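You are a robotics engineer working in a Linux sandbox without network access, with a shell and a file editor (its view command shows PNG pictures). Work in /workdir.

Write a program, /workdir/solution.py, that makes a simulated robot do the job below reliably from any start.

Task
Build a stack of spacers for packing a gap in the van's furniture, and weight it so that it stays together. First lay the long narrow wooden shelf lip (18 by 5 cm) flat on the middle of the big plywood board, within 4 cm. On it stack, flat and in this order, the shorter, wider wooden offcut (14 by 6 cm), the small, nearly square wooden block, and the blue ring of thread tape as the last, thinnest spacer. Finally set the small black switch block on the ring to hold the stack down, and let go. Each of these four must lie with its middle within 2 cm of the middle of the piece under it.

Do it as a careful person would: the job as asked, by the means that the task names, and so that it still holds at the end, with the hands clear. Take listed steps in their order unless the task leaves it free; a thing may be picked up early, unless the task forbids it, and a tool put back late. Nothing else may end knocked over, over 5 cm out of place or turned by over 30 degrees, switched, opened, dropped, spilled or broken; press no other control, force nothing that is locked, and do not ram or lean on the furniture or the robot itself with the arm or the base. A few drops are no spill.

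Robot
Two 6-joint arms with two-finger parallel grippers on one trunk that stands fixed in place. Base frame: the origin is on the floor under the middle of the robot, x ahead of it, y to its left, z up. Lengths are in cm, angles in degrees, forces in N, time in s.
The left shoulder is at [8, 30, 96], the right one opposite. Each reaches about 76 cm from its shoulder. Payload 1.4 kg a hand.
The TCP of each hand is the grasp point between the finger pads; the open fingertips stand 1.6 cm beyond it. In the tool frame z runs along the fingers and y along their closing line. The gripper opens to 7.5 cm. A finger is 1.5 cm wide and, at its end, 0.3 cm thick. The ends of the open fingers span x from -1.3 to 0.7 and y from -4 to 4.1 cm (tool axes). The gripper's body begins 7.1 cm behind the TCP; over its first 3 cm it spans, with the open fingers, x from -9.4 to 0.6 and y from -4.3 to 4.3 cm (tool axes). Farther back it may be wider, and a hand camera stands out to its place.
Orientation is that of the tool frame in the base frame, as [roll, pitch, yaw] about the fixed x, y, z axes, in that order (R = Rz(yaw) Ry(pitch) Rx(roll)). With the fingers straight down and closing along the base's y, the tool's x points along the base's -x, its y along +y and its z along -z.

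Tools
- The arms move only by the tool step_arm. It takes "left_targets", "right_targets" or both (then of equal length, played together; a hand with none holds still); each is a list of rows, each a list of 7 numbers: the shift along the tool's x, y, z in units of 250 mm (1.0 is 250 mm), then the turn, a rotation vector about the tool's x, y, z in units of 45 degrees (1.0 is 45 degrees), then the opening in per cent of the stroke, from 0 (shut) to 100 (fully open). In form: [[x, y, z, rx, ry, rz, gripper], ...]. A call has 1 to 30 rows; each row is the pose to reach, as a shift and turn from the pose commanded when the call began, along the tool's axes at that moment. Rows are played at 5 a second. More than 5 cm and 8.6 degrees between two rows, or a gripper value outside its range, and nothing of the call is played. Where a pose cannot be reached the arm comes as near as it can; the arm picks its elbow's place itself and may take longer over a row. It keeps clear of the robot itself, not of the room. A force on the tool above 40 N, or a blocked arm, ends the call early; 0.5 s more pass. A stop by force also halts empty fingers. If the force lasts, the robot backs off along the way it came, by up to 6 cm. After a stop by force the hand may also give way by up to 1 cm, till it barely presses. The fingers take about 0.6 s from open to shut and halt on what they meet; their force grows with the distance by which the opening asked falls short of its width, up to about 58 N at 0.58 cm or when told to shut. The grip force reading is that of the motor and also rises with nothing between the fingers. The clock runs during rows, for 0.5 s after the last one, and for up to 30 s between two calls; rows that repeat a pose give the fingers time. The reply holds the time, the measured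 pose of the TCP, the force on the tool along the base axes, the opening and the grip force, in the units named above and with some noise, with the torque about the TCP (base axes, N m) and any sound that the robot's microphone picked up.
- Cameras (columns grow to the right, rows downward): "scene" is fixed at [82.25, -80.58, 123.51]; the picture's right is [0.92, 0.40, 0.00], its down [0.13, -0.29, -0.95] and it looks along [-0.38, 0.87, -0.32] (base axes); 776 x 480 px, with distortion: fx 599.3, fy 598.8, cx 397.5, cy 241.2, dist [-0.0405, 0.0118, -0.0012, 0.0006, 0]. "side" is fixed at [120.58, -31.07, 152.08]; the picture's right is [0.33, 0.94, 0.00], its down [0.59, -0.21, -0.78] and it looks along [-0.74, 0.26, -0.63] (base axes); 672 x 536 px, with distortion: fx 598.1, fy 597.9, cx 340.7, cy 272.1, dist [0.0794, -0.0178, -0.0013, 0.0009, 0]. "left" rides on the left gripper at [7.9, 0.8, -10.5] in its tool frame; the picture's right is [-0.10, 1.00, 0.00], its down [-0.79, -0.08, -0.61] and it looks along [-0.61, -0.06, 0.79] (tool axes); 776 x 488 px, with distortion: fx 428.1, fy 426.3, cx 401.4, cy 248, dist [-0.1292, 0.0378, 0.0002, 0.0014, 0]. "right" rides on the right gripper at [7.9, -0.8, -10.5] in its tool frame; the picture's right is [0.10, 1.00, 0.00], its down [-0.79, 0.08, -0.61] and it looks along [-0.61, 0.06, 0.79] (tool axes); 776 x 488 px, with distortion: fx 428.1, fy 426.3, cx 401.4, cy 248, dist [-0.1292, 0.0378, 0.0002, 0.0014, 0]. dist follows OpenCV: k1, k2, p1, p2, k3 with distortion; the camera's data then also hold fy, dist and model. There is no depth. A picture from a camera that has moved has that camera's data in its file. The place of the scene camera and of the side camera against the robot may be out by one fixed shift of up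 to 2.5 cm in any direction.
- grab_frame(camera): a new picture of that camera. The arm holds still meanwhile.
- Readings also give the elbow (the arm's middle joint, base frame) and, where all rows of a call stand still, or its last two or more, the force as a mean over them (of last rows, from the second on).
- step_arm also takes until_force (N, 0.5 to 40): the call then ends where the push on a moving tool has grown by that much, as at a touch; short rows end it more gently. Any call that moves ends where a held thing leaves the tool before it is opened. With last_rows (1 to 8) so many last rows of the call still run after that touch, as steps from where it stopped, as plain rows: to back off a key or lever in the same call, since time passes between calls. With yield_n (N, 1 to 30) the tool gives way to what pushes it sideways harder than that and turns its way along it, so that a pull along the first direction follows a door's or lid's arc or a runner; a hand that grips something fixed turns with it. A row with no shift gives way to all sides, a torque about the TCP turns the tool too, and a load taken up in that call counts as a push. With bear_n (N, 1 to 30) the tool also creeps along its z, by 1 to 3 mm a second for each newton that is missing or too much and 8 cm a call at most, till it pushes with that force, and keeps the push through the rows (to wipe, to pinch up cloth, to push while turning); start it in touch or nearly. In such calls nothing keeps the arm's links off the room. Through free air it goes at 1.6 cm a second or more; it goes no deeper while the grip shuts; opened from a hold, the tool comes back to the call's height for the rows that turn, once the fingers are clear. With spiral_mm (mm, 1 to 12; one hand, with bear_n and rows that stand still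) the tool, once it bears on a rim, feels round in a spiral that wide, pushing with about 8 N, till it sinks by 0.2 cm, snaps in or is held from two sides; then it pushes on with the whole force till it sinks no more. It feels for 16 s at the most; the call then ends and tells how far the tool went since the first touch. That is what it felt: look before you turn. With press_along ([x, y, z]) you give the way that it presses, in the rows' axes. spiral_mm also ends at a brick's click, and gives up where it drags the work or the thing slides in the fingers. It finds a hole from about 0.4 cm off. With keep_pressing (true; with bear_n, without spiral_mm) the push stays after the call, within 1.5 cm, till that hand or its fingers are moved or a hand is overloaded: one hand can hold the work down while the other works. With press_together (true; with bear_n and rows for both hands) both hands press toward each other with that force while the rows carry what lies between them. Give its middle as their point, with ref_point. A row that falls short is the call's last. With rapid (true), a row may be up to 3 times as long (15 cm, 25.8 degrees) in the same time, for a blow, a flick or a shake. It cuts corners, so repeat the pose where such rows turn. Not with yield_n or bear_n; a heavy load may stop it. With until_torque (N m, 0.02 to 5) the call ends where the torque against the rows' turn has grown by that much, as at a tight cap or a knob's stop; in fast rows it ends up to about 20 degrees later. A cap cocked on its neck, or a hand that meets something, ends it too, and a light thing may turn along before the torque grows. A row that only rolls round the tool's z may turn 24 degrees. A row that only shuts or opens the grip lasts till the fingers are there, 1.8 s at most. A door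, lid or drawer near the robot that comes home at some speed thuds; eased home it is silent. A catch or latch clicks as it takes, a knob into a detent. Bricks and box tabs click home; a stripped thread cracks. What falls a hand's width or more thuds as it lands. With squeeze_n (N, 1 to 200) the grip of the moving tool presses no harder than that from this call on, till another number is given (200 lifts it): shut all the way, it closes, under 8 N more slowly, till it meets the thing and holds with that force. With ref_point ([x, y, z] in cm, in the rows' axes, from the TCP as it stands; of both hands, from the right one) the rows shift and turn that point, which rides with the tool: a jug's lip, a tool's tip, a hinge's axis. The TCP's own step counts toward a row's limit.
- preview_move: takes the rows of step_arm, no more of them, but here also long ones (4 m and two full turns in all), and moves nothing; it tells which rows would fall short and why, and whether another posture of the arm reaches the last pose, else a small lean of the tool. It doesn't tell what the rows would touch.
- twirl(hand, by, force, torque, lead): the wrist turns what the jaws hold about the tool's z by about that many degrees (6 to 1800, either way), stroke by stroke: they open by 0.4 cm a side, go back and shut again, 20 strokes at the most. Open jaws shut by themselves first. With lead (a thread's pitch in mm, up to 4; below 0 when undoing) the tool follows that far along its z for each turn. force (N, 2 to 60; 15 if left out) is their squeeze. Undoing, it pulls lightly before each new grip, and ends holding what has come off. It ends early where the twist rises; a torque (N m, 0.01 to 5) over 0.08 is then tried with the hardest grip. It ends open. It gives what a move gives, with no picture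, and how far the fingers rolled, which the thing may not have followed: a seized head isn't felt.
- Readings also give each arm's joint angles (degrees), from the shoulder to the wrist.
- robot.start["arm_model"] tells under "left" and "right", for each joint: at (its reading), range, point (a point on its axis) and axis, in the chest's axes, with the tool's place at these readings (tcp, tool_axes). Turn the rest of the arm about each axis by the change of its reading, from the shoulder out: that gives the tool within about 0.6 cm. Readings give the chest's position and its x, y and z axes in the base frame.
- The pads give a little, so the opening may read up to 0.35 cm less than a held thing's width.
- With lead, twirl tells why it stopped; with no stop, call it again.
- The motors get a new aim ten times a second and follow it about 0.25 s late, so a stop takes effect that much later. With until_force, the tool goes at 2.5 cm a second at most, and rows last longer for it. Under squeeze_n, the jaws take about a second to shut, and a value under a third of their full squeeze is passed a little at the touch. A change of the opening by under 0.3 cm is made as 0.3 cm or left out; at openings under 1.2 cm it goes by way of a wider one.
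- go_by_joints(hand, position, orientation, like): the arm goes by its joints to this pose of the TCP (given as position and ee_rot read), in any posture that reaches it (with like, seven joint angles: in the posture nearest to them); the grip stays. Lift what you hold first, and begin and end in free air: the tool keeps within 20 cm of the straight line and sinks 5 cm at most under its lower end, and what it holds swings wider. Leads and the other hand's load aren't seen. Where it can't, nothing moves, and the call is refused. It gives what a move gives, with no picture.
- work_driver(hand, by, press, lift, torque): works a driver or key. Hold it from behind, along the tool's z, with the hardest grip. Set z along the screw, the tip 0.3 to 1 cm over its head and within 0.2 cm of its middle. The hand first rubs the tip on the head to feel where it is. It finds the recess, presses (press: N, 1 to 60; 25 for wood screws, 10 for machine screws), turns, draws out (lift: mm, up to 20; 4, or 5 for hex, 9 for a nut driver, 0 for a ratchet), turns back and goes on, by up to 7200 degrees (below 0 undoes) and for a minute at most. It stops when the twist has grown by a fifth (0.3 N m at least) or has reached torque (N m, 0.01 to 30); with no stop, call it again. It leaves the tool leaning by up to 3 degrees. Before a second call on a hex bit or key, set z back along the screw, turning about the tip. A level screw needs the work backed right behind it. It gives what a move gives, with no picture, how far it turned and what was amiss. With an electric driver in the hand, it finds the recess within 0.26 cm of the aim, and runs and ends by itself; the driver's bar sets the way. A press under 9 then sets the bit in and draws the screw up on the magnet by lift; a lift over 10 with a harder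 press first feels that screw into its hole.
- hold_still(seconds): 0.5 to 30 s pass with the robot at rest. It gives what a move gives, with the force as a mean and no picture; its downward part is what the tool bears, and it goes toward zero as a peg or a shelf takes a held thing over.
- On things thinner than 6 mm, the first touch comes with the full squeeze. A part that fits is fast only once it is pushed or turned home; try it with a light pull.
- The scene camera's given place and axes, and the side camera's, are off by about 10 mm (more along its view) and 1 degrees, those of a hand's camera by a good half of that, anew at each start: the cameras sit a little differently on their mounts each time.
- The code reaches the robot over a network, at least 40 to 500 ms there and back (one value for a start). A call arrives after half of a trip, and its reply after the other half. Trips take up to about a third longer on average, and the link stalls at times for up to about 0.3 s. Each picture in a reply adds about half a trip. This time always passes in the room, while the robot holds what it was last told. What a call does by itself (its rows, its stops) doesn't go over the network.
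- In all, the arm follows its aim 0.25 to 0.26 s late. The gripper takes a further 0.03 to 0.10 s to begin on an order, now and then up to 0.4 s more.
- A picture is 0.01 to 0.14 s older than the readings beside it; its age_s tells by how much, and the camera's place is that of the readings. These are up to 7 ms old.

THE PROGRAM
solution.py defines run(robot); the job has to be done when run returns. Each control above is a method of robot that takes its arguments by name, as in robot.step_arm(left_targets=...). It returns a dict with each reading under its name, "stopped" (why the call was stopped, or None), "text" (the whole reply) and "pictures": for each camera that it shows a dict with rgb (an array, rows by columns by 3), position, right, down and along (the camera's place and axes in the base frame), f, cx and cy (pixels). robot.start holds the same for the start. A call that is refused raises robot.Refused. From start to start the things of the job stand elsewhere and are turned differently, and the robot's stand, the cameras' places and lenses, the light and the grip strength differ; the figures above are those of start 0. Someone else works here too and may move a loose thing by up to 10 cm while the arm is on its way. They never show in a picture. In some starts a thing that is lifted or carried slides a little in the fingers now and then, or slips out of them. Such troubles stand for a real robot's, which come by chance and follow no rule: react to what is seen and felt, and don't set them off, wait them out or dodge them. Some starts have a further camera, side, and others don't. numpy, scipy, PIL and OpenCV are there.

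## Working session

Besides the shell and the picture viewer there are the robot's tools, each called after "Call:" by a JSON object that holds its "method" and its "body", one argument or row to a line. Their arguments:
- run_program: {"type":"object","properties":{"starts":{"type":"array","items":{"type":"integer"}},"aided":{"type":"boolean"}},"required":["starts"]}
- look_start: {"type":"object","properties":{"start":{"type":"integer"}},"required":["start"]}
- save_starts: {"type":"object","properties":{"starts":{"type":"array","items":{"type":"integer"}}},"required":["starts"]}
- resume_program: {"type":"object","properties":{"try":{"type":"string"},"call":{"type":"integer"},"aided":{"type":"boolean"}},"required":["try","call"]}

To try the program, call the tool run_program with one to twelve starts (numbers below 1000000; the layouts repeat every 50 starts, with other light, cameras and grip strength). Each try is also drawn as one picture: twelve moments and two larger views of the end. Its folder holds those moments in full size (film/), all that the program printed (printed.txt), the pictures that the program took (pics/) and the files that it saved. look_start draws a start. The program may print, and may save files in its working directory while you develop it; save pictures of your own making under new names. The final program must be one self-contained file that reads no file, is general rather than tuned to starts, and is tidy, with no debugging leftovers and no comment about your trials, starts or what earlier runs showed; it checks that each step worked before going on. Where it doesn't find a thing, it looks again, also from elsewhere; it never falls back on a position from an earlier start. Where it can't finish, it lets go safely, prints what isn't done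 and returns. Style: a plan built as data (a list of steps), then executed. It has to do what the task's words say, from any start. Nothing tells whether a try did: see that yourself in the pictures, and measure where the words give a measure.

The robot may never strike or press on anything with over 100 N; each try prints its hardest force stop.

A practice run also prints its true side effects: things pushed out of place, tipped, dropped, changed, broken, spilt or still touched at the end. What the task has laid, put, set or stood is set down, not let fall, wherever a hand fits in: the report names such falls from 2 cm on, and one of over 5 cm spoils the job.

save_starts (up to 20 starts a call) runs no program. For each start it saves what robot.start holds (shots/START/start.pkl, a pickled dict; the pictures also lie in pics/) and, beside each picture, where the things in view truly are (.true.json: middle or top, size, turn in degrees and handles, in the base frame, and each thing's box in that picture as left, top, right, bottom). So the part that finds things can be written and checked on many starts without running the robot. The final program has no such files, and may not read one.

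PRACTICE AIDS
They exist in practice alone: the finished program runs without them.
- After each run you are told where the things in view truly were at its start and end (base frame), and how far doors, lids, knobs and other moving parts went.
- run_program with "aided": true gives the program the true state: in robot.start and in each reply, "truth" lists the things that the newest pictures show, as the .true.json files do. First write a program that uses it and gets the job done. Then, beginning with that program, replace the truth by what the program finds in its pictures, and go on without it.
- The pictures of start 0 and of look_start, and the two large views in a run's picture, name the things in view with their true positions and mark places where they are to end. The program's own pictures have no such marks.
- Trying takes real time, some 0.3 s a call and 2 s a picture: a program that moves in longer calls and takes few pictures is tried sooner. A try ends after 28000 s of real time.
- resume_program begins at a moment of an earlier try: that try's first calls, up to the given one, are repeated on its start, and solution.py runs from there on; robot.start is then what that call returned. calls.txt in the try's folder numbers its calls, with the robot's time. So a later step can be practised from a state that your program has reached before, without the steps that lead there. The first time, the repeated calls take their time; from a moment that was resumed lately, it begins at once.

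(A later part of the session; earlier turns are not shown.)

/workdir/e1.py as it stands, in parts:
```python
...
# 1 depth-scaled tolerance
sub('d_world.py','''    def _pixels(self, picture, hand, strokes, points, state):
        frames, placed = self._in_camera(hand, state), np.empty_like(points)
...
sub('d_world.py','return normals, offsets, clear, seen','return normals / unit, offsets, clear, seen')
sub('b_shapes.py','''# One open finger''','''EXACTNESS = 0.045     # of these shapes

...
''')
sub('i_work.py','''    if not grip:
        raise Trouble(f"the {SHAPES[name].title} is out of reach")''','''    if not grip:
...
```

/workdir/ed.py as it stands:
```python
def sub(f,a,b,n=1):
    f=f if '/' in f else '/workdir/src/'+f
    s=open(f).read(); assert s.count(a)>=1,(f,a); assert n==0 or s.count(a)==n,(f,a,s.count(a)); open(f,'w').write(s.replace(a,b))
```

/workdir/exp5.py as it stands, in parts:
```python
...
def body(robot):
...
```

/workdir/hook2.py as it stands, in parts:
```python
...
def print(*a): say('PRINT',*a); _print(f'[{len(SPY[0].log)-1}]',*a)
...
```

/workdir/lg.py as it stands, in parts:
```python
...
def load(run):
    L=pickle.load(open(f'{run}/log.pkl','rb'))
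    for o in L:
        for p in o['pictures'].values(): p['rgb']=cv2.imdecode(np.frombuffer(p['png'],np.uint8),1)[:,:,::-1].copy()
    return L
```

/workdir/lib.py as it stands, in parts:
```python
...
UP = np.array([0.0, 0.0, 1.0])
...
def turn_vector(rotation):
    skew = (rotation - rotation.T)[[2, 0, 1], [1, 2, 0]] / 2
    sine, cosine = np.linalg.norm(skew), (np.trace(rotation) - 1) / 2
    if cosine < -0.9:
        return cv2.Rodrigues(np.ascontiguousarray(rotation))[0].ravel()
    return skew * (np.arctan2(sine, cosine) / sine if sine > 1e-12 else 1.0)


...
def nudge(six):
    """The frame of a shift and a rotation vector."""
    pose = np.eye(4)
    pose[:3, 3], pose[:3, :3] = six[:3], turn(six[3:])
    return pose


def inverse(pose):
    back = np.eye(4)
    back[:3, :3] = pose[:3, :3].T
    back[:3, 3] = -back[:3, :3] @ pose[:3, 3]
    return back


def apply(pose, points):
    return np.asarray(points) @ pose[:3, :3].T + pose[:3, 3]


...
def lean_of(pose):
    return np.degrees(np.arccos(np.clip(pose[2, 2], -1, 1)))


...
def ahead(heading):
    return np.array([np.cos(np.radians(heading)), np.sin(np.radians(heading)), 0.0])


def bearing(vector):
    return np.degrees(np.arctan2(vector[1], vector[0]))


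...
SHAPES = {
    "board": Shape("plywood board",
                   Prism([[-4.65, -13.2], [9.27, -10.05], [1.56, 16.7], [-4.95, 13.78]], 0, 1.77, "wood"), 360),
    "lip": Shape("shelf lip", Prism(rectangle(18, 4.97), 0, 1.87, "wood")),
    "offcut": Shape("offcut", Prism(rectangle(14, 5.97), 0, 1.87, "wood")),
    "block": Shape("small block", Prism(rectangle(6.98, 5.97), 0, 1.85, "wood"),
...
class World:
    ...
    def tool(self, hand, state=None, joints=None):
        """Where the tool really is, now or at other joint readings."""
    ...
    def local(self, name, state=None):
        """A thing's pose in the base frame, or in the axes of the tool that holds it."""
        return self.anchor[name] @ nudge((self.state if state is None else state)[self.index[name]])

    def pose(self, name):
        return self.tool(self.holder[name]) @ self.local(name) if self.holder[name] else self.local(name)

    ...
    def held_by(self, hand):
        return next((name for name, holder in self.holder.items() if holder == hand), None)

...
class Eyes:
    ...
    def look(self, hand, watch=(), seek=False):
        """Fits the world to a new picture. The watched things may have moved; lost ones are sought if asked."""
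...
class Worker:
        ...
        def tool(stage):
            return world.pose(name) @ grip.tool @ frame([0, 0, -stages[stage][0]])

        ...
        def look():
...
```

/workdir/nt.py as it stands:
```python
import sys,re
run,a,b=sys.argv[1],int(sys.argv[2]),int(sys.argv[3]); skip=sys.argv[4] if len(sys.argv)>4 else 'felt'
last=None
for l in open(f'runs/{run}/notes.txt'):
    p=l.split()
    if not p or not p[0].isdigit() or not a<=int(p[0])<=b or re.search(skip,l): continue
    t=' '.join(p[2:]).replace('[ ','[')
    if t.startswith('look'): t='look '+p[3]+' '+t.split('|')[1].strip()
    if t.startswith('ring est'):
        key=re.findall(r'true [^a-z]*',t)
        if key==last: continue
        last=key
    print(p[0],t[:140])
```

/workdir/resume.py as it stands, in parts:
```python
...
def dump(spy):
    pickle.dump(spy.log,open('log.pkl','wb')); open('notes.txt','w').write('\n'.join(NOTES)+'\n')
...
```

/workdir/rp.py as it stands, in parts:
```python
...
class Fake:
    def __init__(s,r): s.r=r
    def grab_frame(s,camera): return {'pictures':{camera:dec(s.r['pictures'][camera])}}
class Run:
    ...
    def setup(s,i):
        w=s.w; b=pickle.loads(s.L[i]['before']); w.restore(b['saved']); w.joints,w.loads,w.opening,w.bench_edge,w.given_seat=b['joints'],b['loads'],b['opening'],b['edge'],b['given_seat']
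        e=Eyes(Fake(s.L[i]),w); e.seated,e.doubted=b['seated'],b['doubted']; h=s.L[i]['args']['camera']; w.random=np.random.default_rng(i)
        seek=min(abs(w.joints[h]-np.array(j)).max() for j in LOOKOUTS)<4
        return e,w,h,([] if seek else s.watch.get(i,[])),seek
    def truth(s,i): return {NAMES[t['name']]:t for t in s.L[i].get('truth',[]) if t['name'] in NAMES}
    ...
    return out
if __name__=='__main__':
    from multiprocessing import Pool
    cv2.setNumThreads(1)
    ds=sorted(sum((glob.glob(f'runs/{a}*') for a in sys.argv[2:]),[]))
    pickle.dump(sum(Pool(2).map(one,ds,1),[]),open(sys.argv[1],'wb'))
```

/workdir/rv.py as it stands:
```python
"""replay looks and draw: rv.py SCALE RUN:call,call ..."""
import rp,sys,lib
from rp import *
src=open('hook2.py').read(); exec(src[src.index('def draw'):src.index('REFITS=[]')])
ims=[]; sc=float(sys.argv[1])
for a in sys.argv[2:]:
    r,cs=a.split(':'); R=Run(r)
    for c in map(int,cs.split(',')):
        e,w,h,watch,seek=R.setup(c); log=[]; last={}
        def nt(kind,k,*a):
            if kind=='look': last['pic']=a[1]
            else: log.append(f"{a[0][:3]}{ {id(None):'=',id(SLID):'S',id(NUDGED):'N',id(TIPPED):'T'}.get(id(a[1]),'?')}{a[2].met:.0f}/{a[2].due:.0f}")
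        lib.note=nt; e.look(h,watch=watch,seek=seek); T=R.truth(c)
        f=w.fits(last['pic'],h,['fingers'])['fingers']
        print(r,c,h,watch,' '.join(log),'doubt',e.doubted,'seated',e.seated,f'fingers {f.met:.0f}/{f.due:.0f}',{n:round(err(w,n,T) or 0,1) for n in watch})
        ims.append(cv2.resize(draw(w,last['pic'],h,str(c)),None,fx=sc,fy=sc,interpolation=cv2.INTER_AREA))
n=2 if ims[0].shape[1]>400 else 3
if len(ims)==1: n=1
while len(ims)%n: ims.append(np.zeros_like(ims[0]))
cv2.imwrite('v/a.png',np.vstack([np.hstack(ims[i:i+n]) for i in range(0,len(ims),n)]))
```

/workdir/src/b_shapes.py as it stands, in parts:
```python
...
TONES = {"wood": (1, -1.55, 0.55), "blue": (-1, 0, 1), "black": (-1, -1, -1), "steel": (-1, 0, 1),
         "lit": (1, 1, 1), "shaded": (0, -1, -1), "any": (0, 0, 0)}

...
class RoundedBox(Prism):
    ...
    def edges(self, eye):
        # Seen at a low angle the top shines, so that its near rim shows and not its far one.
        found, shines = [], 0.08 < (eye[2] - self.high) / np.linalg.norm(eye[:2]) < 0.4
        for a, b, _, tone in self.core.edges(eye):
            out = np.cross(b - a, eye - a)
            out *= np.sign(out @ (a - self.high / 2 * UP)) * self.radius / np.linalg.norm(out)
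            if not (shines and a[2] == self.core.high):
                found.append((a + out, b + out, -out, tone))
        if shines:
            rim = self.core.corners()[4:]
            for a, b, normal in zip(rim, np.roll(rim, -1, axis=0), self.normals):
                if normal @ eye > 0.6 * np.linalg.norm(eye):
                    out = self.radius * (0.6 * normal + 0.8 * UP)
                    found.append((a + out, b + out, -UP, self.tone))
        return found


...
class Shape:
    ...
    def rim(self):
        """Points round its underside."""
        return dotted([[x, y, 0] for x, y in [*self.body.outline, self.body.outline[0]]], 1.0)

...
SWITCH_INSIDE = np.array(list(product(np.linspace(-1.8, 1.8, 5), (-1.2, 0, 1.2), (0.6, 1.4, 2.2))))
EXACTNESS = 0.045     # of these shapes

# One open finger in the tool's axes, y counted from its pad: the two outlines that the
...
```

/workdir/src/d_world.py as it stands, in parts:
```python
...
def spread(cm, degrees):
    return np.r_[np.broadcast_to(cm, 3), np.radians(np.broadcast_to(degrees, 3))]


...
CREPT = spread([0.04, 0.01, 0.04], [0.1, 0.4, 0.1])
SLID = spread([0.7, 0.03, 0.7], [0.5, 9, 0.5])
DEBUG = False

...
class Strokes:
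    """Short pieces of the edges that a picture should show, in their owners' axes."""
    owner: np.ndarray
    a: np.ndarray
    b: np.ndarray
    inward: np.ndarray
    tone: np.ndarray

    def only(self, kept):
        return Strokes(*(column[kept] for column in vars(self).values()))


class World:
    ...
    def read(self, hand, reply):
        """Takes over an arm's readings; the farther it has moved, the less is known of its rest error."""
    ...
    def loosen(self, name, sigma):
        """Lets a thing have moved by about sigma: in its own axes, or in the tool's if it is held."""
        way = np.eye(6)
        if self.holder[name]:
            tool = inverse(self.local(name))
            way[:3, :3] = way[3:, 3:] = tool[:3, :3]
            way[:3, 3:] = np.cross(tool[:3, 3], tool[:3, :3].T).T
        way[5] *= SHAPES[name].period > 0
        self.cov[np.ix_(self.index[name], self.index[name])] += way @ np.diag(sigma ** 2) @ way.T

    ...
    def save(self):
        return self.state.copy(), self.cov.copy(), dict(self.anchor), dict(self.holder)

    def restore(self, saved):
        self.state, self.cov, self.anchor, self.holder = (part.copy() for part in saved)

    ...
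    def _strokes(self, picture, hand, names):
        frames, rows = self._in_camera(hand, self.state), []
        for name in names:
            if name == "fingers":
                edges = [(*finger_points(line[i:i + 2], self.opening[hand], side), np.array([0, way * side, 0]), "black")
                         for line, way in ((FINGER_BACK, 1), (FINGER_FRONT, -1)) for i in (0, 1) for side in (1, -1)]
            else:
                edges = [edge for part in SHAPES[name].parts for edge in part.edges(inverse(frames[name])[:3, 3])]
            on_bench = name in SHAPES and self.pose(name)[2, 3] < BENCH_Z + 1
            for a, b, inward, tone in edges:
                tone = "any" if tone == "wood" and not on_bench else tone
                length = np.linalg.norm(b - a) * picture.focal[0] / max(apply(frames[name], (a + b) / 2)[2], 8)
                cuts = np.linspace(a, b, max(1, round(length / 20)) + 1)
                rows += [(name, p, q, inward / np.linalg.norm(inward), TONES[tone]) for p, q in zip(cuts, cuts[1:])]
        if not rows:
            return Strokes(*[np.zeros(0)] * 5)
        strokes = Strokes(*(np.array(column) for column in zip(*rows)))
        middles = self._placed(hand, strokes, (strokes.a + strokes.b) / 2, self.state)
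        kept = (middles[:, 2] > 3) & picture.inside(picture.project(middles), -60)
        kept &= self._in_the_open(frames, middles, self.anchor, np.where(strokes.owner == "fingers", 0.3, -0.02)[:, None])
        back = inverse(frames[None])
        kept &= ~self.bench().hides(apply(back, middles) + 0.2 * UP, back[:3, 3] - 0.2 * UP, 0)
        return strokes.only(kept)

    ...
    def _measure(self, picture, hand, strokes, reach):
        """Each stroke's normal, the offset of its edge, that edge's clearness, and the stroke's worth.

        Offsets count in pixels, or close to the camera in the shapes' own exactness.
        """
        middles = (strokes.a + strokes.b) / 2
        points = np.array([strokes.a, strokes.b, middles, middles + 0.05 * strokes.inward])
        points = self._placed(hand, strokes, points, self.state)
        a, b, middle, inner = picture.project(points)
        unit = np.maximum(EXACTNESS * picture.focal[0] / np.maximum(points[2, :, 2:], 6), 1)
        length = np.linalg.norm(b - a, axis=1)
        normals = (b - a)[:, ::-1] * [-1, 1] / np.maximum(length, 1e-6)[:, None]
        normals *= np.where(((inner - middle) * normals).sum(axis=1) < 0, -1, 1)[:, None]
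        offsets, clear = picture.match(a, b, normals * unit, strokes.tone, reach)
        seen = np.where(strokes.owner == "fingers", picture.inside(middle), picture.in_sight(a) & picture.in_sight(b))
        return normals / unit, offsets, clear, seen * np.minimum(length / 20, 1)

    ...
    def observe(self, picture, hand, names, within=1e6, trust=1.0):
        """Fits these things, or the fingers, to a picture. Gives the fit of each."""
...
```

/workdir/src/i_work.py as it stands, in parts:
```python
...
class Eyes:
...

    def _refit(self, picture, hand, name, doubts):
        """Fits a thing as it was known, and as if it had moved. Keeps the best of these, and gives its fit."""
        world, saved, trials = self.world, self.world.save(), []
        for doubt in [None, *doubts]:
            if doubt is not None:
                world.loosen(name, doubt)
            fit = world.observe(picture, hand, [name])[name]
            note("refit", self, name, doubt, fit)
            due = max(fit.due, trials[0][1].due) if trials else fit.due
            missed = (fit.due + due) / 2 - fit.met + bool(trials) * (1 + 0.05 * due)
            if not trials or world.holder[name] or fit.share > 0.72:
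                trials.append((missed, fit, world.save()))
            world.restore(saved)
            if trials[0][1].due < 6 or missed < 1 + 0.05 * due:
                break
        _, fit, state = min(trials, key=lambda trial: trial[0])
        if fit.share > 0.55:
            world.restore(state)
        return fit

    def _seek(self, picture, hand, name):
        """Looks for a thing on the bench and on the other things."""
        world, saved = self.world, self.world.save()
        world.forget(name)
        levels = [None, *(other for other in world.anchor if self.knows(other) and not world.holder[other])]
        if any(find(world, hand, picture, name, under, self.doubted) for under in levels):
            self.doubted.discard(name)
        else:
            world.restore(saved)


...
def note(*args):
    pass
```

View /workdir/v/a.png

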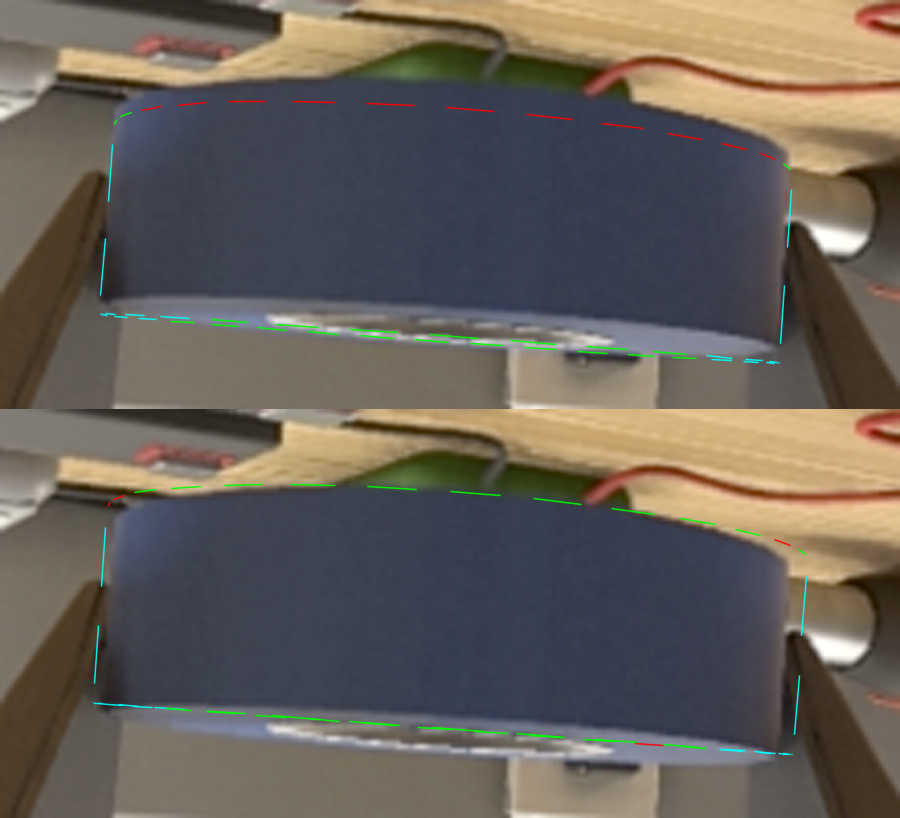

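```bash
cd /workdir && cat > hs.py <<'E'
"""held looks where the plain fit is poor: what the present lib makes of them"""
import rp,sys,lib,glob
from rp import *
def one(d):
    R=Run(d); out=[]
    for i,r in enumerate(R.L):
        if r['call']!='grab_frame': continue
        e,w,h,watch,seek=R.setup(i); n=w.held_by(h)
        if not n or (os.environ.get('N') and n not in os.environ['N']): continue
        T=R.truth(i); log=[]
        tags={id(getattr(lib,k)):k[0] for k in ('SLID','PIVOTED') if hasattr(lib,k)}
        def nt(kind,k,*a):
            if kind=='refit' and a[0]==n: log.append(f"{tags.get(id(a[1]),'=')}{a[2].met:.0f}/{a[2].due:.0f}")
        lib.note=nt; b=w.local(n); e.look(h,watch=watch)
        a=w.local(n); mid=SHAPES[n].body.high/2*UP
        if n not in T: continue
        ref=[m for m in (watch or [m for m in w.anchor if m!=n]) if m in T and m in w.anchor and m!='ring'][:1]
        bias=(apply(w.pose(ref[0]),SHAPES[ref[0]].body.high/2*UP)-T[ref[0]]['centre']) if ref else 0
        E=lambda p:(apply(w.tool(h)@p,mid)-T[n]['centre']-bias)
        out.append(dict(tag=d[6:].replace('_start','.')+f':{i}',n=n,log=log,move=apply(a,mid)-apply(b,mid),rot=np.degrees(turn_vector(a[:3,:3]@b[:3,:3].T))[1],e0=E(b),e1=E(a),l0=lean_of(w.tool(h)@b),l1=lean_of(w.pose(n)),lt=T[n]['tilt'],watch=watch))
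    return out
if __name__=='__main__':
    from multiprocessing import Pool
    cv2.setNumThreads(1); np.set_printoptions(precision=1,suppress=True,sign=' ')
    O=sum(Pool(2).map(one,sorted(sum((glob.glob(f'runs/{a}*') for a in sys.argv[1:]),[])),1),[])
    pickle.dump(O,open('hs.pkl','wb'))
    for o in O:
        if np.linalg.norm(o['move'])>0.15 or abs(o['rot'])>2: print(o['tag'],o['n'][:3],*o['log'],'mv',o['move'][[0,2]],f"rot {o['rot']:.0f} err",o['e0'],o['e1'],f"lean {o['l0']:.0f}>{o['l1']:.0f} v{o['lt']}")
    print(len(O),sum(len(o['log'])>1 for o in O))
E
OMP_NUM_THREADS=1 python3 hs.py 021_ 022_ 023_
```

```text
21.10:64 off =17/17 mv [ 0.2  0.2] rot 3 err [-0.1  0.1 -0.1] [-0.1  0.1 -0.4] lean 4>6 v4
21.10:68 off =22/24 S17/17 mv [ 0.2  0. ] rot 2 err [ 0.1  0.1  0.3] [-0.  -0.   0.1] lean 1>4 v5
21.10:183 rin =14/16 mv [-0.3 -0.2] rot -0 err [-0.3  0.1 -0.1] [-0.3  0.1  0.3] lean 1>1 v7
21.11:66 lip =26/28 mv [-0.  0.] rot 0 err [ 0.1  0.3  0.1] [-0.   0.2  0.1] lean 2>2 v2
21.11:210 swi =12/16 S16/17 mv [ 0.2 -0.2] rot 0 err [-0.  -0.1  0. ] [-0.3 -0.2 -0. ] lean 1>1 v1
21.12:41 lip =9/18 S19/20 mv [ 0.4  0.6] rot 1 err [-0.2  0.   0.7] [ 0.  0.  0.] lean 2>2 v2
21.12:155 rin =16/16 mv [-0.1 -0.2] rot 1 err [-0.2 -0.   0.1] [-0.2  0.   0.3] lean 1>2 v8
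21.14:105 blo =28/32 S32/32 mv [ 0.  -0.2] rot -1 err [-0.2 -0.2 -0. ] [-0.3 -0.3  0.1] lean 1>0 v1
21.16:35 lip =36/41 S40/41 mv [ 0.1  0.1] rot 2 err [ 0.  -0.1  0.2] [ 0.  -0.1  0. ] lean 2>4 v4
21.16:64 off =59/60 mv [ 0.2  0.2] rot -1 err [-0.1  0.   0.3] [-0.1 -0.   0. ] lean 2>1 v1
21.16:68 off =35/60 S52/54 mv [ 0.2  0.3] rot -1 err [-0.1  0.   0.3] [-0.1  0.  -0.1] lean 0>1 v1
22.17:208 swi =10/14 S14/14 mv [ 0.2 -0.2] rot 0 err [-0.  -0.  -0.1] [-0.2 -0.1 -0.1] lean 1>1 v1
22.20:121 off =29/29 mv [ 0.1 -0.3] rot -0 err [ 0.1  0.3 -0.5] [-0.1  0.1 -0.4] lean 1>1 v3
22.20:157 blo =25/32 S28/32 mv [ 0.1 -0. ] rot 2 err [-0.2 -0.1  0. ] [-0.3 -0.1 -0.1] lean 0>2 v1
22.20:231 swi =15/15 mv [-0.   0.2] rot -0 err [-0.1  0.1  0. ] [ 0.1 -0.  -0. ] lean 1>1 v1
22.23:129 off =34/58 S60/60 mv [ 0.5  0.6] rot -1 err [-0.   0.   0.7] [ 0.  0.  0.] lean 2>0 v0
22.23:190 rin =23/24 mv [ 0.2  0. ] rot 3 err [-0.1  0.1  0.1] [-0.1  0.1 -0.1] lean 0>3 v0
22.23:194 rin =14/24 S23/24 mv [-0.1 -0.1] rot -5 err [-0.2 -0.1 -0.1] [-0.2 -0.1 -0. ] lean 1>4 v4
22.23:227 swi =3/14 S10/15 mv [ 0.2  0.5] rot -3 err [-0.2  0.1  0.4] [ 0.1 -0.1 -0. ] lean 0>3 v2
22.24:258 swi =10/17 S15/15 mv [ 0.2  0.1] rot -1 err [-0.1 -0.   0.2] [-0.1 -0.1 -0. ] lean 1>0 v0
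22.26:87 off =22/22 mv [ 0.1 -0.1] rot -0 err [ 0.1  0.3 -0.1] [-0.   0.2 -0. ] lean 1>1 v1
22.26:159 blo =19/23 S20/23 mv [ 0.1  0.1] rot 3 err [-0.2 -0.2  0.1] [-0.2 -0.2 -0.1] lean 1>4 v1
23.19:170 swi =12/15 S15/15 mv [ 0.1  0.3] rot 7 err [-0.1  0.1 -0. ] [ 0.   0.  -0.3] lean 0>6 v0
23.26:417 swi =18/18 mv [-0.1  0.2] rot -0 err [-0.1  0.1 -0. ] [ 0.1  0.  -0.1] lean 1>0 v1
23.27:35 lip =23/38 S35/36 mv [ 0.3  0.4] rot -1 err [-0.1  0.1  0.5] [-0.1  0.1 -0. ] lean 2>1 v1
23.27:138 rin =11/23 S23/23 mv [ 0.1  0.3] rot -2 err [-0.1 -0.1  0.3] [-0.  -0.1  0. ] lean 0>2 v3
23.27:187 swi =8/12 S14/14 mv [ 0.4  0.5] rot 8 err [ 0.  -0.1  0.2] [ 0.1 -0.  -0.5] lean 1>9 v2
23.27:191 swi =8/12 S14/14 mv [ 0.4  0.5] rot 8 err [ 0.1  0.   0.2] [ 0.2  0.1 -0.5] lean 1>9 v2
23.29:43 lip =18/23 S22/23 mv [ 0.2  0.2] rot 2 err [-0.1  0.1  0.3] [-0.1  0.1 -0. ] lean 1>1 v1
23.29:64 off =56/57 mv [ 0.5  0.5] rot 1 err [-0.2  0.1  0.7] [-0.2  0.1  0.1] lean 3>4 v4
23.29:147 rin =14/21 S20/22 mv [ 0.4 -0.2] rot 1 err [-0.1 -0.1  0.2] [-0.5 -0.2 -0. ] lean 1>2 v1
23.30:53 lip =38/42 S40/42 mv [-0.2 -0.1] rot -1 err [ 0.1  0.   0.1] [ 0.1  0.1  0.2] lean 3>2 v3
23.30:139 blo =39/42 S40/44 mv [ 0.3  0.4] rot -2 err [-0.  -0.1  0.5] [-0. -0.  0.] lean 1>1 v2
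23.30:213 swi =13/13 mv [ 0.   0.2] rot 5 err [-0.1 -0.1 -0.1] [ 0.   0.  -0.3] lean 2>7 v0
732 161
```

```bash
cd /workdir && OMP_NUM_THREADS=1 python3 rz.py 023_start27 187 switch 260,130,520,290 SLID | grep Fit; cp v/a.png v/b.png; OMP_NUM_THREADS=1 python3 rz.py 023_start19 170 switch 280,130,540,290 SLID | grep Fit; python3 -c "
import cv2,numpy as np
a,b=cv2.imread('v/b.png'),cv2.imread('v/a.png'); cv2.imwrite('v/a.png',cv2.resize(np.hstack([a,b]),None,fx=.66,fy=.66,interpolation=cv2.INTER_AREA))"
```

```text
None Fit(whole=18.52350079702189, due=11.943691116995767, met=8.386190710197537) move [ 0.   -0.    0.01] [ 0.01  0.05 -0.  ] eye [-14.83  -1.09   4.32]
SLID Fit(whole=18.195230889594313, due=13.898795334547435, met=12.759559662302172) move [0.44 0.   0.36] [ 0.16  5.46 -0.08] eye [-15.18  -1.12   3.46]
None Fit(whole=22.90262679705895, due=15.459932700217756, met=11.678283031117537) move [-0.   -0.    0.01] [ 0.01 -0.06  0.02] eye [ 0.42 14.78  1.62]
SLID Fit(whole=22.37930193963381, due=15.090881145224179, met=15.090881145224179) move [0.2  0.   0.11] [-0.14  6.54  0.14] eye [ 0.44 14.87  0.13]
```

View /workdir/v/a.png

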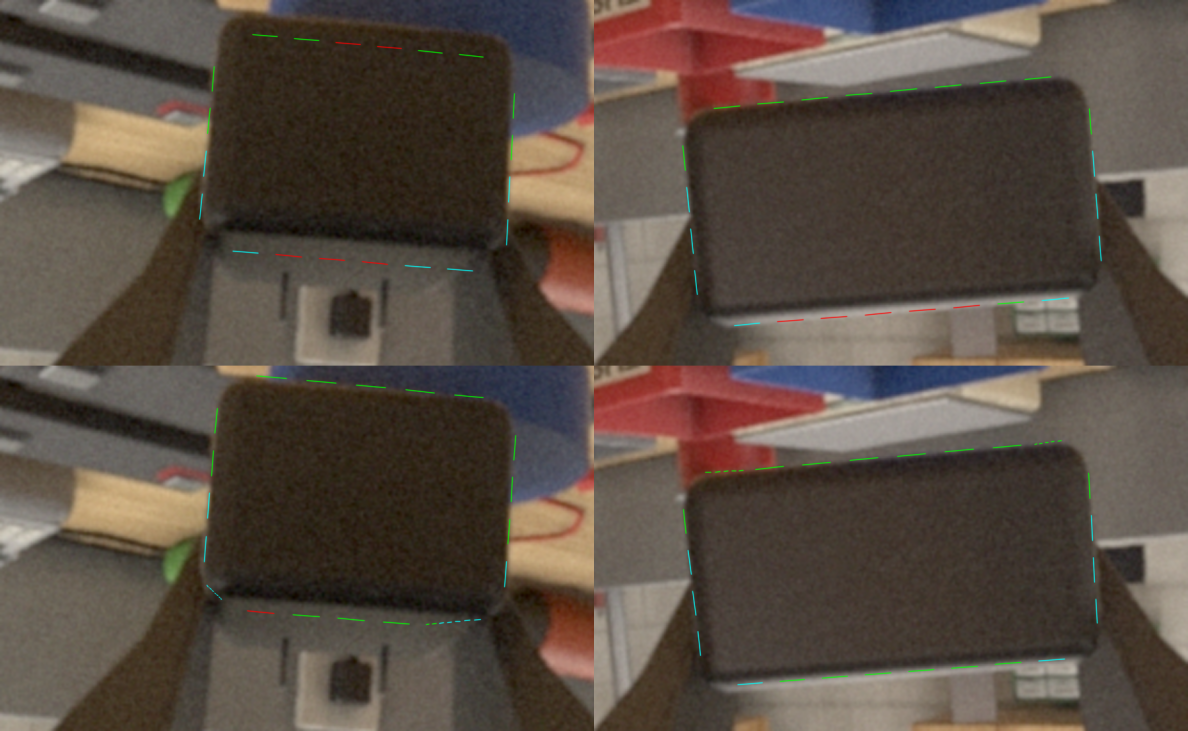

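```bash
cd /workdir && cat > e2.py <<'E'
from ed import sub
sub('b_shapes.py','''        # Seen at a low angle the top shines, so that its near rim shows and not its far one.
        found, shines = [], 0.08 < (eye[2] - self.high) / np.linalg.norm(eye[:2]) < 0.4
''','''        # Seen at a low angle the top shines, so that the dark part ends within its near rim.
        elevation = bearing([np.linalg.norm(eye[:2]), eye[2] - self.high])
        found, shines = [], elevation < 22
''')
sub('b_shapes.py','''                    out = self.radius * (0.6 * normal + 0.8 * UP)
''','''                    out = self.radius * ahead(elevation + 45)[:2] @ [normal, UP]
''')
sub('d_world.py','''SLID = spread([0.7, 0.03, 0.7], [0.5, 9, 0.5])
''','''SAGGED = spread([0.06, 0.02, 0.6], [0.3, 1, 0.3])
PIVOTED = spread([0.06, 0.02, 0.1], [0.3, 6, 0.3])
SLID = spread([0.5, 0.03, 0.7], [0.5, 9, 0.5])
''')
sub('d_world.py','''        """Lets a thing have moved by about sigma: in its own axes, or in the tool's if it is held."""
        way = np.eye(6)
        if self.holder[name]:
            tool = inverse(self.local(name))
            way[:3, :3] = way[3:, 3:] = tool[:3, :3]
            way[:3, 3:] = np.cross(tool[:3, 3], tool[:3, :3].T).T
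''','''        """Lets a thing have moved by about sigma: in its own axes, or if it is held, in upright axes at the pads."""
        way = np.eye(6)
        if self.holder[name]:
            up = self.tool(self.holder[name])[2]
            pads = inverse(self.local(name)) @ nudge([0, 0, 0.8, 0, np.arctan2(up[0], up[2]), 0])
            way[:3, :3] = way[3:, 3:] = pads[:3, :3]
            way[:3, 3:] = np.cross(pads[:3, 3], pads[:3, :3].T).T
''')
sub('i_work.py','[SLID])','[SAGGED, PIVOTED, SLID])')
a=open('src/i_work.py').read(); i=a.index('    def _refit'); j=a.index('    def _seek')
a=a[:i]+'''    def _refit(self, picture, hand, name, doubts):
        """Fits a thing as it was known, and as if it had moved, in ever less likely ways. Keeps and gives the best fit."""
        world, saved = self.world, self.world.save()
        first = world.observe(picture, hand, [name])[name]
        note("refit", self, name, None, first)
        best = first.due - first.met, first, world.save()
        for rank, doubt in enumerate(doubts):
            handicap = (1 + 0.05 * first.due) * (1 + 0.4 * rank)
            if first.due >= 6 and best[0] > handicap:
                world.restore(saved)
                world.loosen(name, doubt)
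                fit = world.observe(picture, hand, [name])[name]
                note("refit", self, name, doubt, fit)
                missed = handicap + (fit.due + max(fit.due, first.due)) / 2 - fit.met
                if missed < best[0] and (world.holder[name] or fit.share > 0.72):
                    best = missed, fit, world.save()
        world.restore(best[2] if best[1].share > 0.55 else saved)
        return best[1]

'''+a[j:]
open('src/i_work.py','w').write(a)
sub('/workdir/hook2.py',"id(SLID):'S',","id(SLID):'S',id(SAGGED):'G',id(PIVOTED):'P',")
sub('/workdir/rv.py',"id(SLID):'S',","id(SLID):'S',id(SAGGED):'G',id(PIVOTED):'P',")
sub('/workdir/hs.py',"tags={id(getattr(lib,k)):k[0] for k in ('SLID','PIVOTED') if hasattr(lib,k)}","tags={id(SLID):'S',id(SAGGED):'G',id(PIVOTED):'P'}")
E
python3 e2.py && ./mk.sh && OMP_NUM_THREADS=1 python3 hs.py 021_ 022_ 023_ | grep -v "=[0-9/]* mv"
```

```text
21.11:196 swi =9/16 G9/16 P9/16 S14/17 mv [ 0.4 -0. ] rot 15 err [-0.  -0.1 -0. ] [-0.2 -0.2 -0.3] lean 0>15 v0
21.11:199 swi =7/16 G7/16 P7/16 S14/16 mv [ 0.3 -0.1] rot 9 err [-0.  -0.1 -0.1] [-0.3 -0.2 -0.2] lean 1>8 v1
21.11:204 swi =8/16 G8/16 P9/16 S9/10 mv [ 0.3 -0.1] rot 9 err [-0.1 -0.1 -0. ] [-0.4 -0.2 -0.2] lean 1>10 v1
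21.11:210 swi =8/16 G8/16 P7/16 S10/10 mv [ 0.4 -0.1] rot 13 err [-0.  -0.1  0. ] [-0.3 -0.2 -0.2] lean 1>14 v1
21.12:41 lip =9/18 G19/20 P14/20 mv [ 0.4  0.5] rot 1 err [-0.1  0.   0.7] [-0.1  0.1  0. ] lean 2>2 v2
21.14:172 swi =8/14 G8/14 P8/14 S14/14 mv [ 0.3 -0.2] rot 8 err [ 0.1 -0.1 -0.1] [-0.2  0.  -0.2] lean 0>8 v0
21.14:175 swi =8/14 G8/14 P8/14 S14/14 mv [ 0.3 -0.2] rot 8 err [ 0.1 -0.2 -0. ] [-0.2  0.  -0.2] lean 1>9 v1
21.14:178 swi =8/14 G8/14 P8/14 S14/14 mv [ 0.3 -0.4] rot 2 err [ 0.2 -0.2 -0.1] [-0.2  0.  -0.1] lean 1>2 v0
21.14:180 swi =8/14 G8/14 P8/14 S14/14 mv [ 0.3 -0.4] rot 2 err [ 0.2 -0.1 -0. ] [-0.2  0.1 -0. ] lean 0>2 v0
21.14:183 swi =8/14 G9/14 P10/14 S13/14 mv [ 0.2 -0.3] rot 2 err [ 0.1 -0.2 -0.1] [-0.1 -0.  -0. ] lean 1>3 v1
21.16:35 lip =36/41 G38/41 P41/41 mv [ 0.1  0.1] rot 2 err [ 0.  -0.1  0.2] [ 0.  -0.1  0. ] lean 2>4 v4
21.16:68 off =34/60 G52/54 P52/54 S52/54 mv [ 0.2  0.3] rot -1 err [-0.1  0.   0.3] [-0.1  0.  -0.1] lean 0>1 v1
21.6:234 swi =9/15 G9/15 P9/15 S14/15 mv [ 0.3 -0.2] rot 7 err [ 0.2 -0.1 -0.1] [-0.1  0.  -0.2] lean 0>7 v0
21.6:237 swi =9/15 G9/15 P9/15 S11/14 mv [ 0.4 -0.1] rot 13 err [ 0.1 -0.  -0.1] [-0.2  0.1 -0.3] lean 1>14 v1
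21.6:240 swi =9/15 G9/15 P9/15 S11/14 mv [ 0.4 -0.1] rot 12 err [ 0.1  0.1 -0.1] [-0.1  0.2 -0.3] lean 0>12 v1
21.6:242 swi =9/15 G9/15 P9/15 S14/15 mv [ 0.3 -0.1] rot 12 err [ 0.4 -0.1 -0.1] [ 0.1 -0.  -0.3] lean 0>12 v0
21.6:245 swi =2/9 G6/12 P9/15 S9/9 mv [ 0.3 -0.2] rot 7 err [ 0.4 -0.1 -0.2] [ 0.1  0.1 -0.3] lean 1>8 v1
22.17:202 swi =9/14 G10/14 P10/14 S14/14 mv [ 0.2 -0.3] rot 1 err [-0.1 -0.1 -0. ] [-0.4 -0.2 -0. ] lean 0>1 v1
22.17:204 swi =8/14 G9/14 P9/14 S14/14 mv [ 0.2 -0.3] rot 2 err [-0.1 -0.1 -0. ] [-0.5 -0.2 -0. ] lean 0>2 v0
22.17:208 swi =7/14 G6/14 P6/14 S8/8 mv [ 0.3 -0.1] rot 8 err [-0.  -0.  -0.1] [-0.2 -0.2 -0.2] lean 1>10 v1
22.18:154 swi =11/17 G10/17 P14/17 S15/18 mv [ 0.2 -0.1] rot 4 err [-0. -0.  0.] [-0.2 -0.  -0. ] lean 1>5 v1
22.18:158 swi =11/17 G11/17 P11/17 S15/18 mv [ 0.3 -0.4] rot 5 err [ 0.  0. -0.] [-0.4 -0.2 -0. ] lean 0>5 v1
22.18:161 swi =12/17 G11/17 P11/17 S15/17 mv [ 0.3 -0.4] rot 5 err [-0.2 -0.  -0. ] [-0.6 -0.3 -0. ] lean 0>5 v1
22.18:169 swi =11/16 G11/17 P9/17 S16/17 mv [ 0.3 -0.4] rot 5 err [-0.1 -0.  -0. ] [-0.6 -0.3 -0. ] lean 1>6 v1
22.19:168 swi =8/13 G8/13 P14/14 mv [ 0.2 -0.2] rot 3 err [-0.   0.1  0.1] [-0.3  0.1  0. ] lean 0>4 v1
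22.19:172 swi =7/13 G7/13 P7/13 S13/15 mv [ 0.3 -0.4] rot 3 err [ 0.1  0.  -0. ] [-0.3 -0.2 -0. ] lean 1>2 v1
22.19:175 swi =8/13 G8/13 P9/13 S14/15 mv [ 0.3 -0.3] rot 3 err [ 0.1  0.  -0. ] [-0.3 -0.2 -0. ] lean 0>4 v0
22.19:178 swi =5/13 G6/13 P6/13 S11/15 mv [ 0.2 -0.3] rot 3 err [ 0.  -0.1 -0. ] [-0.4 -0.3 -0. ] lean 2>4 v2
22.20:235 swi =10/16 G11/16 P10/16 S15/16 mv [ 0.2 -0.3] rot 1 err [ 0.3 -0.6 -0.1] [ 0.  -0.4 -0.1] lean 0>1 v0
22.20:241 swi =8/16 G12/16 P12/16 S14/16 mv [ 0.2 -0.3] rot 2 err [ 0.1 -0.1 -0.1] [-0.2  0.1 -0.1] lean 1>3 v1
22.20:244 swi =9/16 G11/16 P12/16 S15/17 mv [ 0.2 -0.3] rot 1 err [ 0.2 -0.2 -0.1] [-0.1 -0.  -0.1] lean 1>2 v1
22.23:129 off =35/58 G60/60 mv [ 0.5  0.6] rot -1 err [-0.   0.   0.7] [-0.  0.  0.] lean 2>0 v0
22.23:194 rin =15/24 G21/24 P22/24 S23/24 mv [-0.1 -0.1] rot -5 err [-0.2 -0.1 -0.1] [-0.2 -0.1 -0. ] lean 1>4 v4
22.23:227 swi =3/13 G15/16 P7/14 mv [ 0.4  0.3] rot 0 err [-0.2  0.1  0.4] [-0.2  0.1 -0.1] lean 0>0 v2
22.23:230 swi =9/15 G9/14 P14/15 S15/15 mv [ 0.2  0.2] rot 14 err [ 0.1 -0.  -0. ] [ 0.1 -0.  -0.3] lean 0>13 v1
22.23:232 swi =10/14 G12/14 P16/16 mv [ 0.1 -0.1] rot 4 err [ 0.  -0.1 -0. ] [-0.1 -0.  -0. ] lean 0>4 v2
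22.25:163 swi =10/17 G10/17 P10/17 S16/18 mv [ 0.3 -0.2] rot 9 err [ 0.  0. -0.] [-0.3 -0.1 -0.2] lean 0>9 v0
22.26:159 blo =19/23 G19/23 P20/23 mv [ 0.1  0.1] rot 3 err [-0.2 -0.2  0.1] [-0.2 -0.2 -0.1] lean 1>4 v1
22.26:227 swi =9/15 G10/15 P9/15 S13/15 mv [ 0.3 -0.5] rot 1 err [-0. -0.  0.] [-0.6 -0.   0. ] lean 1>2 v1
23.19:166 swi =9/16 G9/16 P9/16 S14/16 mv [ 0.3 -0.5] rot 3 err [ 0.  0.  0.] [-0.6  0.1  0. ] lean 1>2 v1
23.26:421 swi =11/17 G11/17 P14/17 S17/17 mv [ 0.2 -0.1] rot 4 err [ 0.1  0.1 -0.1] [-0.1  0.2 -0.1] lean 0>5 v1
23.26:423 swi =10/17 G11/17 P16/17 S17/17 mv [ 0.1 -0. ] rot 3 err [ 0.1 -0.  -0.2] [ 0.  -0.  -0.2] lean 0>3 v1
23.26:425 swi =14/17 G14/17 P17/17 mv [ 0.1 -0.1] rot 4 err [ 0.2 -0.  -0. ] [ 0.1  0.  -0.1] lean 0>4 v1
23.27:35 lip =21/38 G35/36 P34/36 mv [ 0.3  0.4] rot -1 err [-0.1  0.1  0.5] [-0.1  0.1 -0. ] lean 2>1 v1
23.27:138 rin =13/23 G18/23 P19/23 S23/23 mv [ 0.1  0.3] rot -2 err [-0.1 -0.1  0.3] [-0.  -0.1  0. ] lean 0>2 v3
23.27:174 swi =10/12 G9/12 P12/12 mv [-0.   0.1] rot -5 err [-0.1 -0.   0.3] [-0.1 -0.   0.3] lean 0>5 v2
23.27:179 swi =9/12 G10/12 P12/12 mv [ 0.   0.1] rot -4 err [-0.1 -0.1  0.2] [-0.1 -0.1  0.2] lean 0>4 v2
23.27:187 swi =9/12 G10/12 P12/12 mv [-0.   0.1] rot -4 err [ 0.  -0.1  0.2] [ 0.1 -0.   0.1] lean 1>3 v2
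23.27:191 swi =7/12 G9/12 P12/12 mv [ 0.1  0.1] rot -7 err [ 0.1  0.   0.2] [ 0.1  0.   0.1] lean 1>6 v2
23.29:30 lip =21/23 G21/23 mv [-0.1 -0.1] rot -1 err [-0.1  0.2  0. ] [-0.1  0.3  0.2] lean 4>3 v4
23.29:35 lip =18/23 G21/23 P21/23 mv [ 0.2  0.3] rot 3 err [-0.1  0.1  0.4] [-0.1  0.1  0. ] lean 1>4 v4
23.29:38 lip =17/23 G22/23 P21/23 mv [ 0.3  0.3] rot 2 err [-0.2  0.1  0.5] [-0.2  0.1  0.1] lean 1>4 v4
23.29:40 lip =18/23 G22/23 P22/23 mv [ 0.2  0.2] rot 2 err [-0.2  0.1  0.3] [-0.2  0.   0. ] lean 0>2 v2
23.29:43 lip =18/23 G22/23 P22/23 mv [ 0.2  0.2] rot 2 err [-0.1  0.1  0.3] [-0.1  0.1 -0. ] lean 1>1 v1
23.29:147 rin =15/21 G19/21 P18/21 S14/15 mv [ 0.2  0.1] rot 1 err [-0.1 -0.1  0.2] [-0.2 -0.1 -0.1] lean 1>1 v1
23.30:139 blo =39/42 G40/44 mv [ 0.3  0.4] rot -2 err [-0.  -0.1  0.5] [-0. -0.  0.] lean 1>1 v2
23.30:206 swi =10/13 G10/13 P12/12 mv [ 0.1 -0. ] rot 3 err [-0.  -0.   0.1] [-0.  -0.2  0. ] lean 0>3 v0
23.30:210 swi =8/13 G7/12 P8/12 S12/13 mv [ 0.2 -0.1] rot 4 err [-0. -0.  0.] [-0.2 -0.1 -0. ] lean 0>5 v0
23.30:217 swi =9/13 G9/13 P11/13 S12/13 mv [ 0.3 -0.2] rot 4 err [ 0.2  0.  -0.3] [-0.2 -0.1 -0.4] lean 1>5 v5
732 223
```

```bash
cd /workdir && cat > e3.py <<'E'
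from ed import sub
sub('b_shapes.py','ahead(elevation + 45)[:2] @ [normal, UP]','ahead(elevation + 58)[:2] @ [normal, UP]')
sub('b_shapes.py','found.append((a + out, b + out, -UP, self.tone))','found.append((a + out, b + out, -UP, "glossy"))')
sub('b_shapes.py','"lit": (1, 1, 1), "shaded"','"glossy": (-1, -1, -1), "lit": (1, 1, 1), "shaded"')
sub('b_shapes.py','EXACTNESS = 0.045     # of these shapes\n','')
sub('d_world.py','''    tone: np.ndarray

''','''    tone: np.ndarray
    exactness: np.ndarray

''')
sub('d_world.py','''                rows += [(name, p, q, inward / np.linalg.norm(inward), TONES[tone]) for p, q in zip(cuts, cuts[1:])]''','''                rows += [(name, p, q, inward / np.linalg.norm(inward), TONES[tone], 0.1 if tone == "glossy" else 0.045)
                         for p, q in zip(cuts, cuts[1:])]''')
sub('d_world.py','[np.zeros(0)] * 5','[np.zeros(0)] * 6')
sub('d_world.py','np.maximum(EXACTNESS * picture.focal[0] / np.maximum(points[2, :, 2:], 6), 1)','np.maximum(strokes.exactness * picture.focal[0] / np.maximum(points[2, :, 2], 6), 1)[:, None]')
sub('d_world.py',"in the shapes' own exactness","in the strokes' own exactness")
E
python3 e3.py && ./mk.sh && N=switch,ring OMP_NUM_THREADS=1 python3 hs.py 021_ 022_ 023_ 
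```

```text
21.10:183 rin =14/16 mv [-0.3 -0.2] rot -0 err [-0.3  0.1 -0.1] [-0.3  0.1  0.3] lean 1>1 v7
21.12:155 rin =16/16 mv [-0.1 -0.2] rot 1 err [-0.1 -0.   0.1] [-0.2  0.   0.3] lean 1>2 v8
22.23:190 rin =23/24 mv [ 0.2  0. ] rot 3 err [-0.1  0.1  0.1] [-0.1  0.1 -0.1] lean 0>3 v0
22.23:194 rin =15/24 G21/24 P22/24 S23/24 mv [-0.1 -0.1] rot -5 err [-0.2 -0.1 -0.1] [-0.2 -0.1 -0. ] lean 1>4 v4
22.23:227 swi =5/14 G15/16 P15/15 mv [ 0.4  0.3] rot -0 err [-0.2  0.1  0.4] [-0.1  0.1 -0.1] lean 0>0 v2
22.24:258 swi =10/16 G13/13 P9/13 S13/13 mv [ 0.2  0.1] rot 0 err [-0.1 -0.   0.2] [-0.1 -0.  -0.1] lean 1>1 v0
22.26:231 swi =8/15 G14/15 P15/15 mv [-0.1 -0. ] rot -3 err [ 0.1 -0.1 -0.1] [ 0.1 -0.1 -0. ] lean 0>3 v6
23.27:138 rin =13/23 G18/23 P19/23 S23/23 mv [ 0.1  0.3] rot -2 err [-0.1 -0.1  0.3] [-0.  -0.1  0. ] lean 0>2 v3
23.27:171 swi =9/13 G13/13 mv [ 0.3  0.2] rot 0 err [-0.  -0.1  0.3] [-0.  -0.1 -0.1] lean 0>0 v3
23.27:174 swi =10/13 G12/12 P10/12 mv [ 0.3  0.3] rot 0 err [-0.1 -0.   0.3] [-0.1 -0.  -0.1] lean 0>0 v2
23.27:179 swi =10/13 G12/12 mv [ 0.2  0.3] rot 0 err [-0.1 -0.1  0.2] [-0.1 -0.1 -0.1] lean 0>1 v2
23.27:182 swi =9/13 G12/13 P10/12 mv [ 0.3  0.3] rot 0 err [-0.  -0.1  0.2] [-0.  -0.1 -0.2] lean 1>1 v2
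23.27:187 swi =8/13 G12/12 mv [ 0.3  0.2] rot 0 err [ 0.  -0.1  0.2] [ 0.  -0.1 -0.2] lean 1>1 v2
23.27:191 swi =10/13 G12/12 mv [ 0.2  0.2] rot 0 err [ 0.1  0.   0.2] [ 0.1  0.  -0.2] lean 1>1 v2
23.29:147 rin =15/21 G19/21 P18/21 S14/15 mv [ 0.2  0.1] rot 1 err [-0.1 -0.1  0.2] [-0.2 -0.1 -0.1] lean 1>1 v1
274 36
```

```bash
cd /workdir && python3 - <<'E'
from ed import sub
sub('d_world.py','SLID = spread([0.5, 0.03, 0.7]','SLID = spread([0.2, 0.03, 0.7]')
E
./mk.sh; python3 nt.py 023_start26 0 116 "felt|lineup" | cut -c1-130; cat > tr.py <<'E'
import pickle,sys
L=pickle.load(open(f'/workdir/runs/{sys.argv[1]}/log.pkl','rb')); last={}
for i,r in enumerate(L):
    for t in r.get('truth',[]):
        if any(k in t['name'] for k in sys.argv[2].split(',')):
            v=(t['centre'],t.get('turn',t.get('yaw')),t.get('tilt'))
            if t['name'] not in last or max(abs(a-b) for a,b in zip(v[0],last[t['name']][0]))>float(sys.argv[3]): print(i,r['call'],t['name'],v); last[t['name']]=v
E
python3 tr.py 023_start26 plywood 0.15
```

```text
3 look l 
6 look r 
9 look l 
14 look r 
20 look l lip=49/53
20 PRINT Trouble: the shelf lip has been moved
23 look l lip=54/55
39 look l 
39 GRIP lip left at [63.94 31.29 90. ] yaw 135 hd -45 tilt 43 short 7.1 edge 45.9
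42 look l lip=23/30 N25/30
44 look l lip=33/34
47 look l lip=34/37
50 look l lip=37/37
52 gripped lip 4.91 of 4.97
55 look l lip=27/28
59 look l lip=27/28 boa=20/52 N24/54 DOUBT ['board']
59 PRINT Trouble: the plywood board is no longer where it was
64 look r boa=6/21 N12/21
71 look l lip=27/28
71 seen lip [-0.31 0.03 1.71] lean 1.0 true [58.7 23.8] 91.5 tilt 1
74 look l lip=27/28
74 seen lip [-0.19 0.07 0.33] lean 0.7 true [58.8 23.9] 90.2 tilt 1
77 look l lip=27/28
77 seen lip [-0.1 0.09 0.47] lean 0.4 true [58.9 23.9] 90.4 tilt 1
79 look l lip=27/28
79 seen lip [0.02 0.1 0.12] lean 0.7 true [59. 24.] 90.0 tilt 1
79 RELEASE lip left
83 look l lip=33/35
83 GRIP lip left at [59.03 24.09 90. ] yaw 161 hd -19 tilt 52 short 7.4 edge 46.1
86 look l lip=26/26
89 look l lip=28/30
92 look l lip=28/32 N31/32
95 look l lip=30/34 N33/36
98 look l lip=31/32
100 gripped lip 4.95 of 4.97
103 look l lip=23/24
108 look l lip=23/24 boa=66/67
108 seen lip [-0.51 0.53 1.64] lean 1.5 true [65.8 -3.8] 93.1 tilt 2
111 look l lip=21/23 boa=56/56
111 seen lip [-0.12 0.07 0.31] lean 0.8 true [66.1 -4.3] 91.9 tilt 1
113 look l lip=21/23 S21/23 boa=55/55
113 seen lip [0.01 0.05 0.1 ] lean 0.5 true [66.3 -4.3] 91.8 tilt 0
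113 RELEASE lip left
0 start plywood offcut ([65.7, 3.2, 90.9], 42.0, 0)
57 step_arm plywood offcut ([67.7, -4.5, 90.9], 31.0, 0)
```

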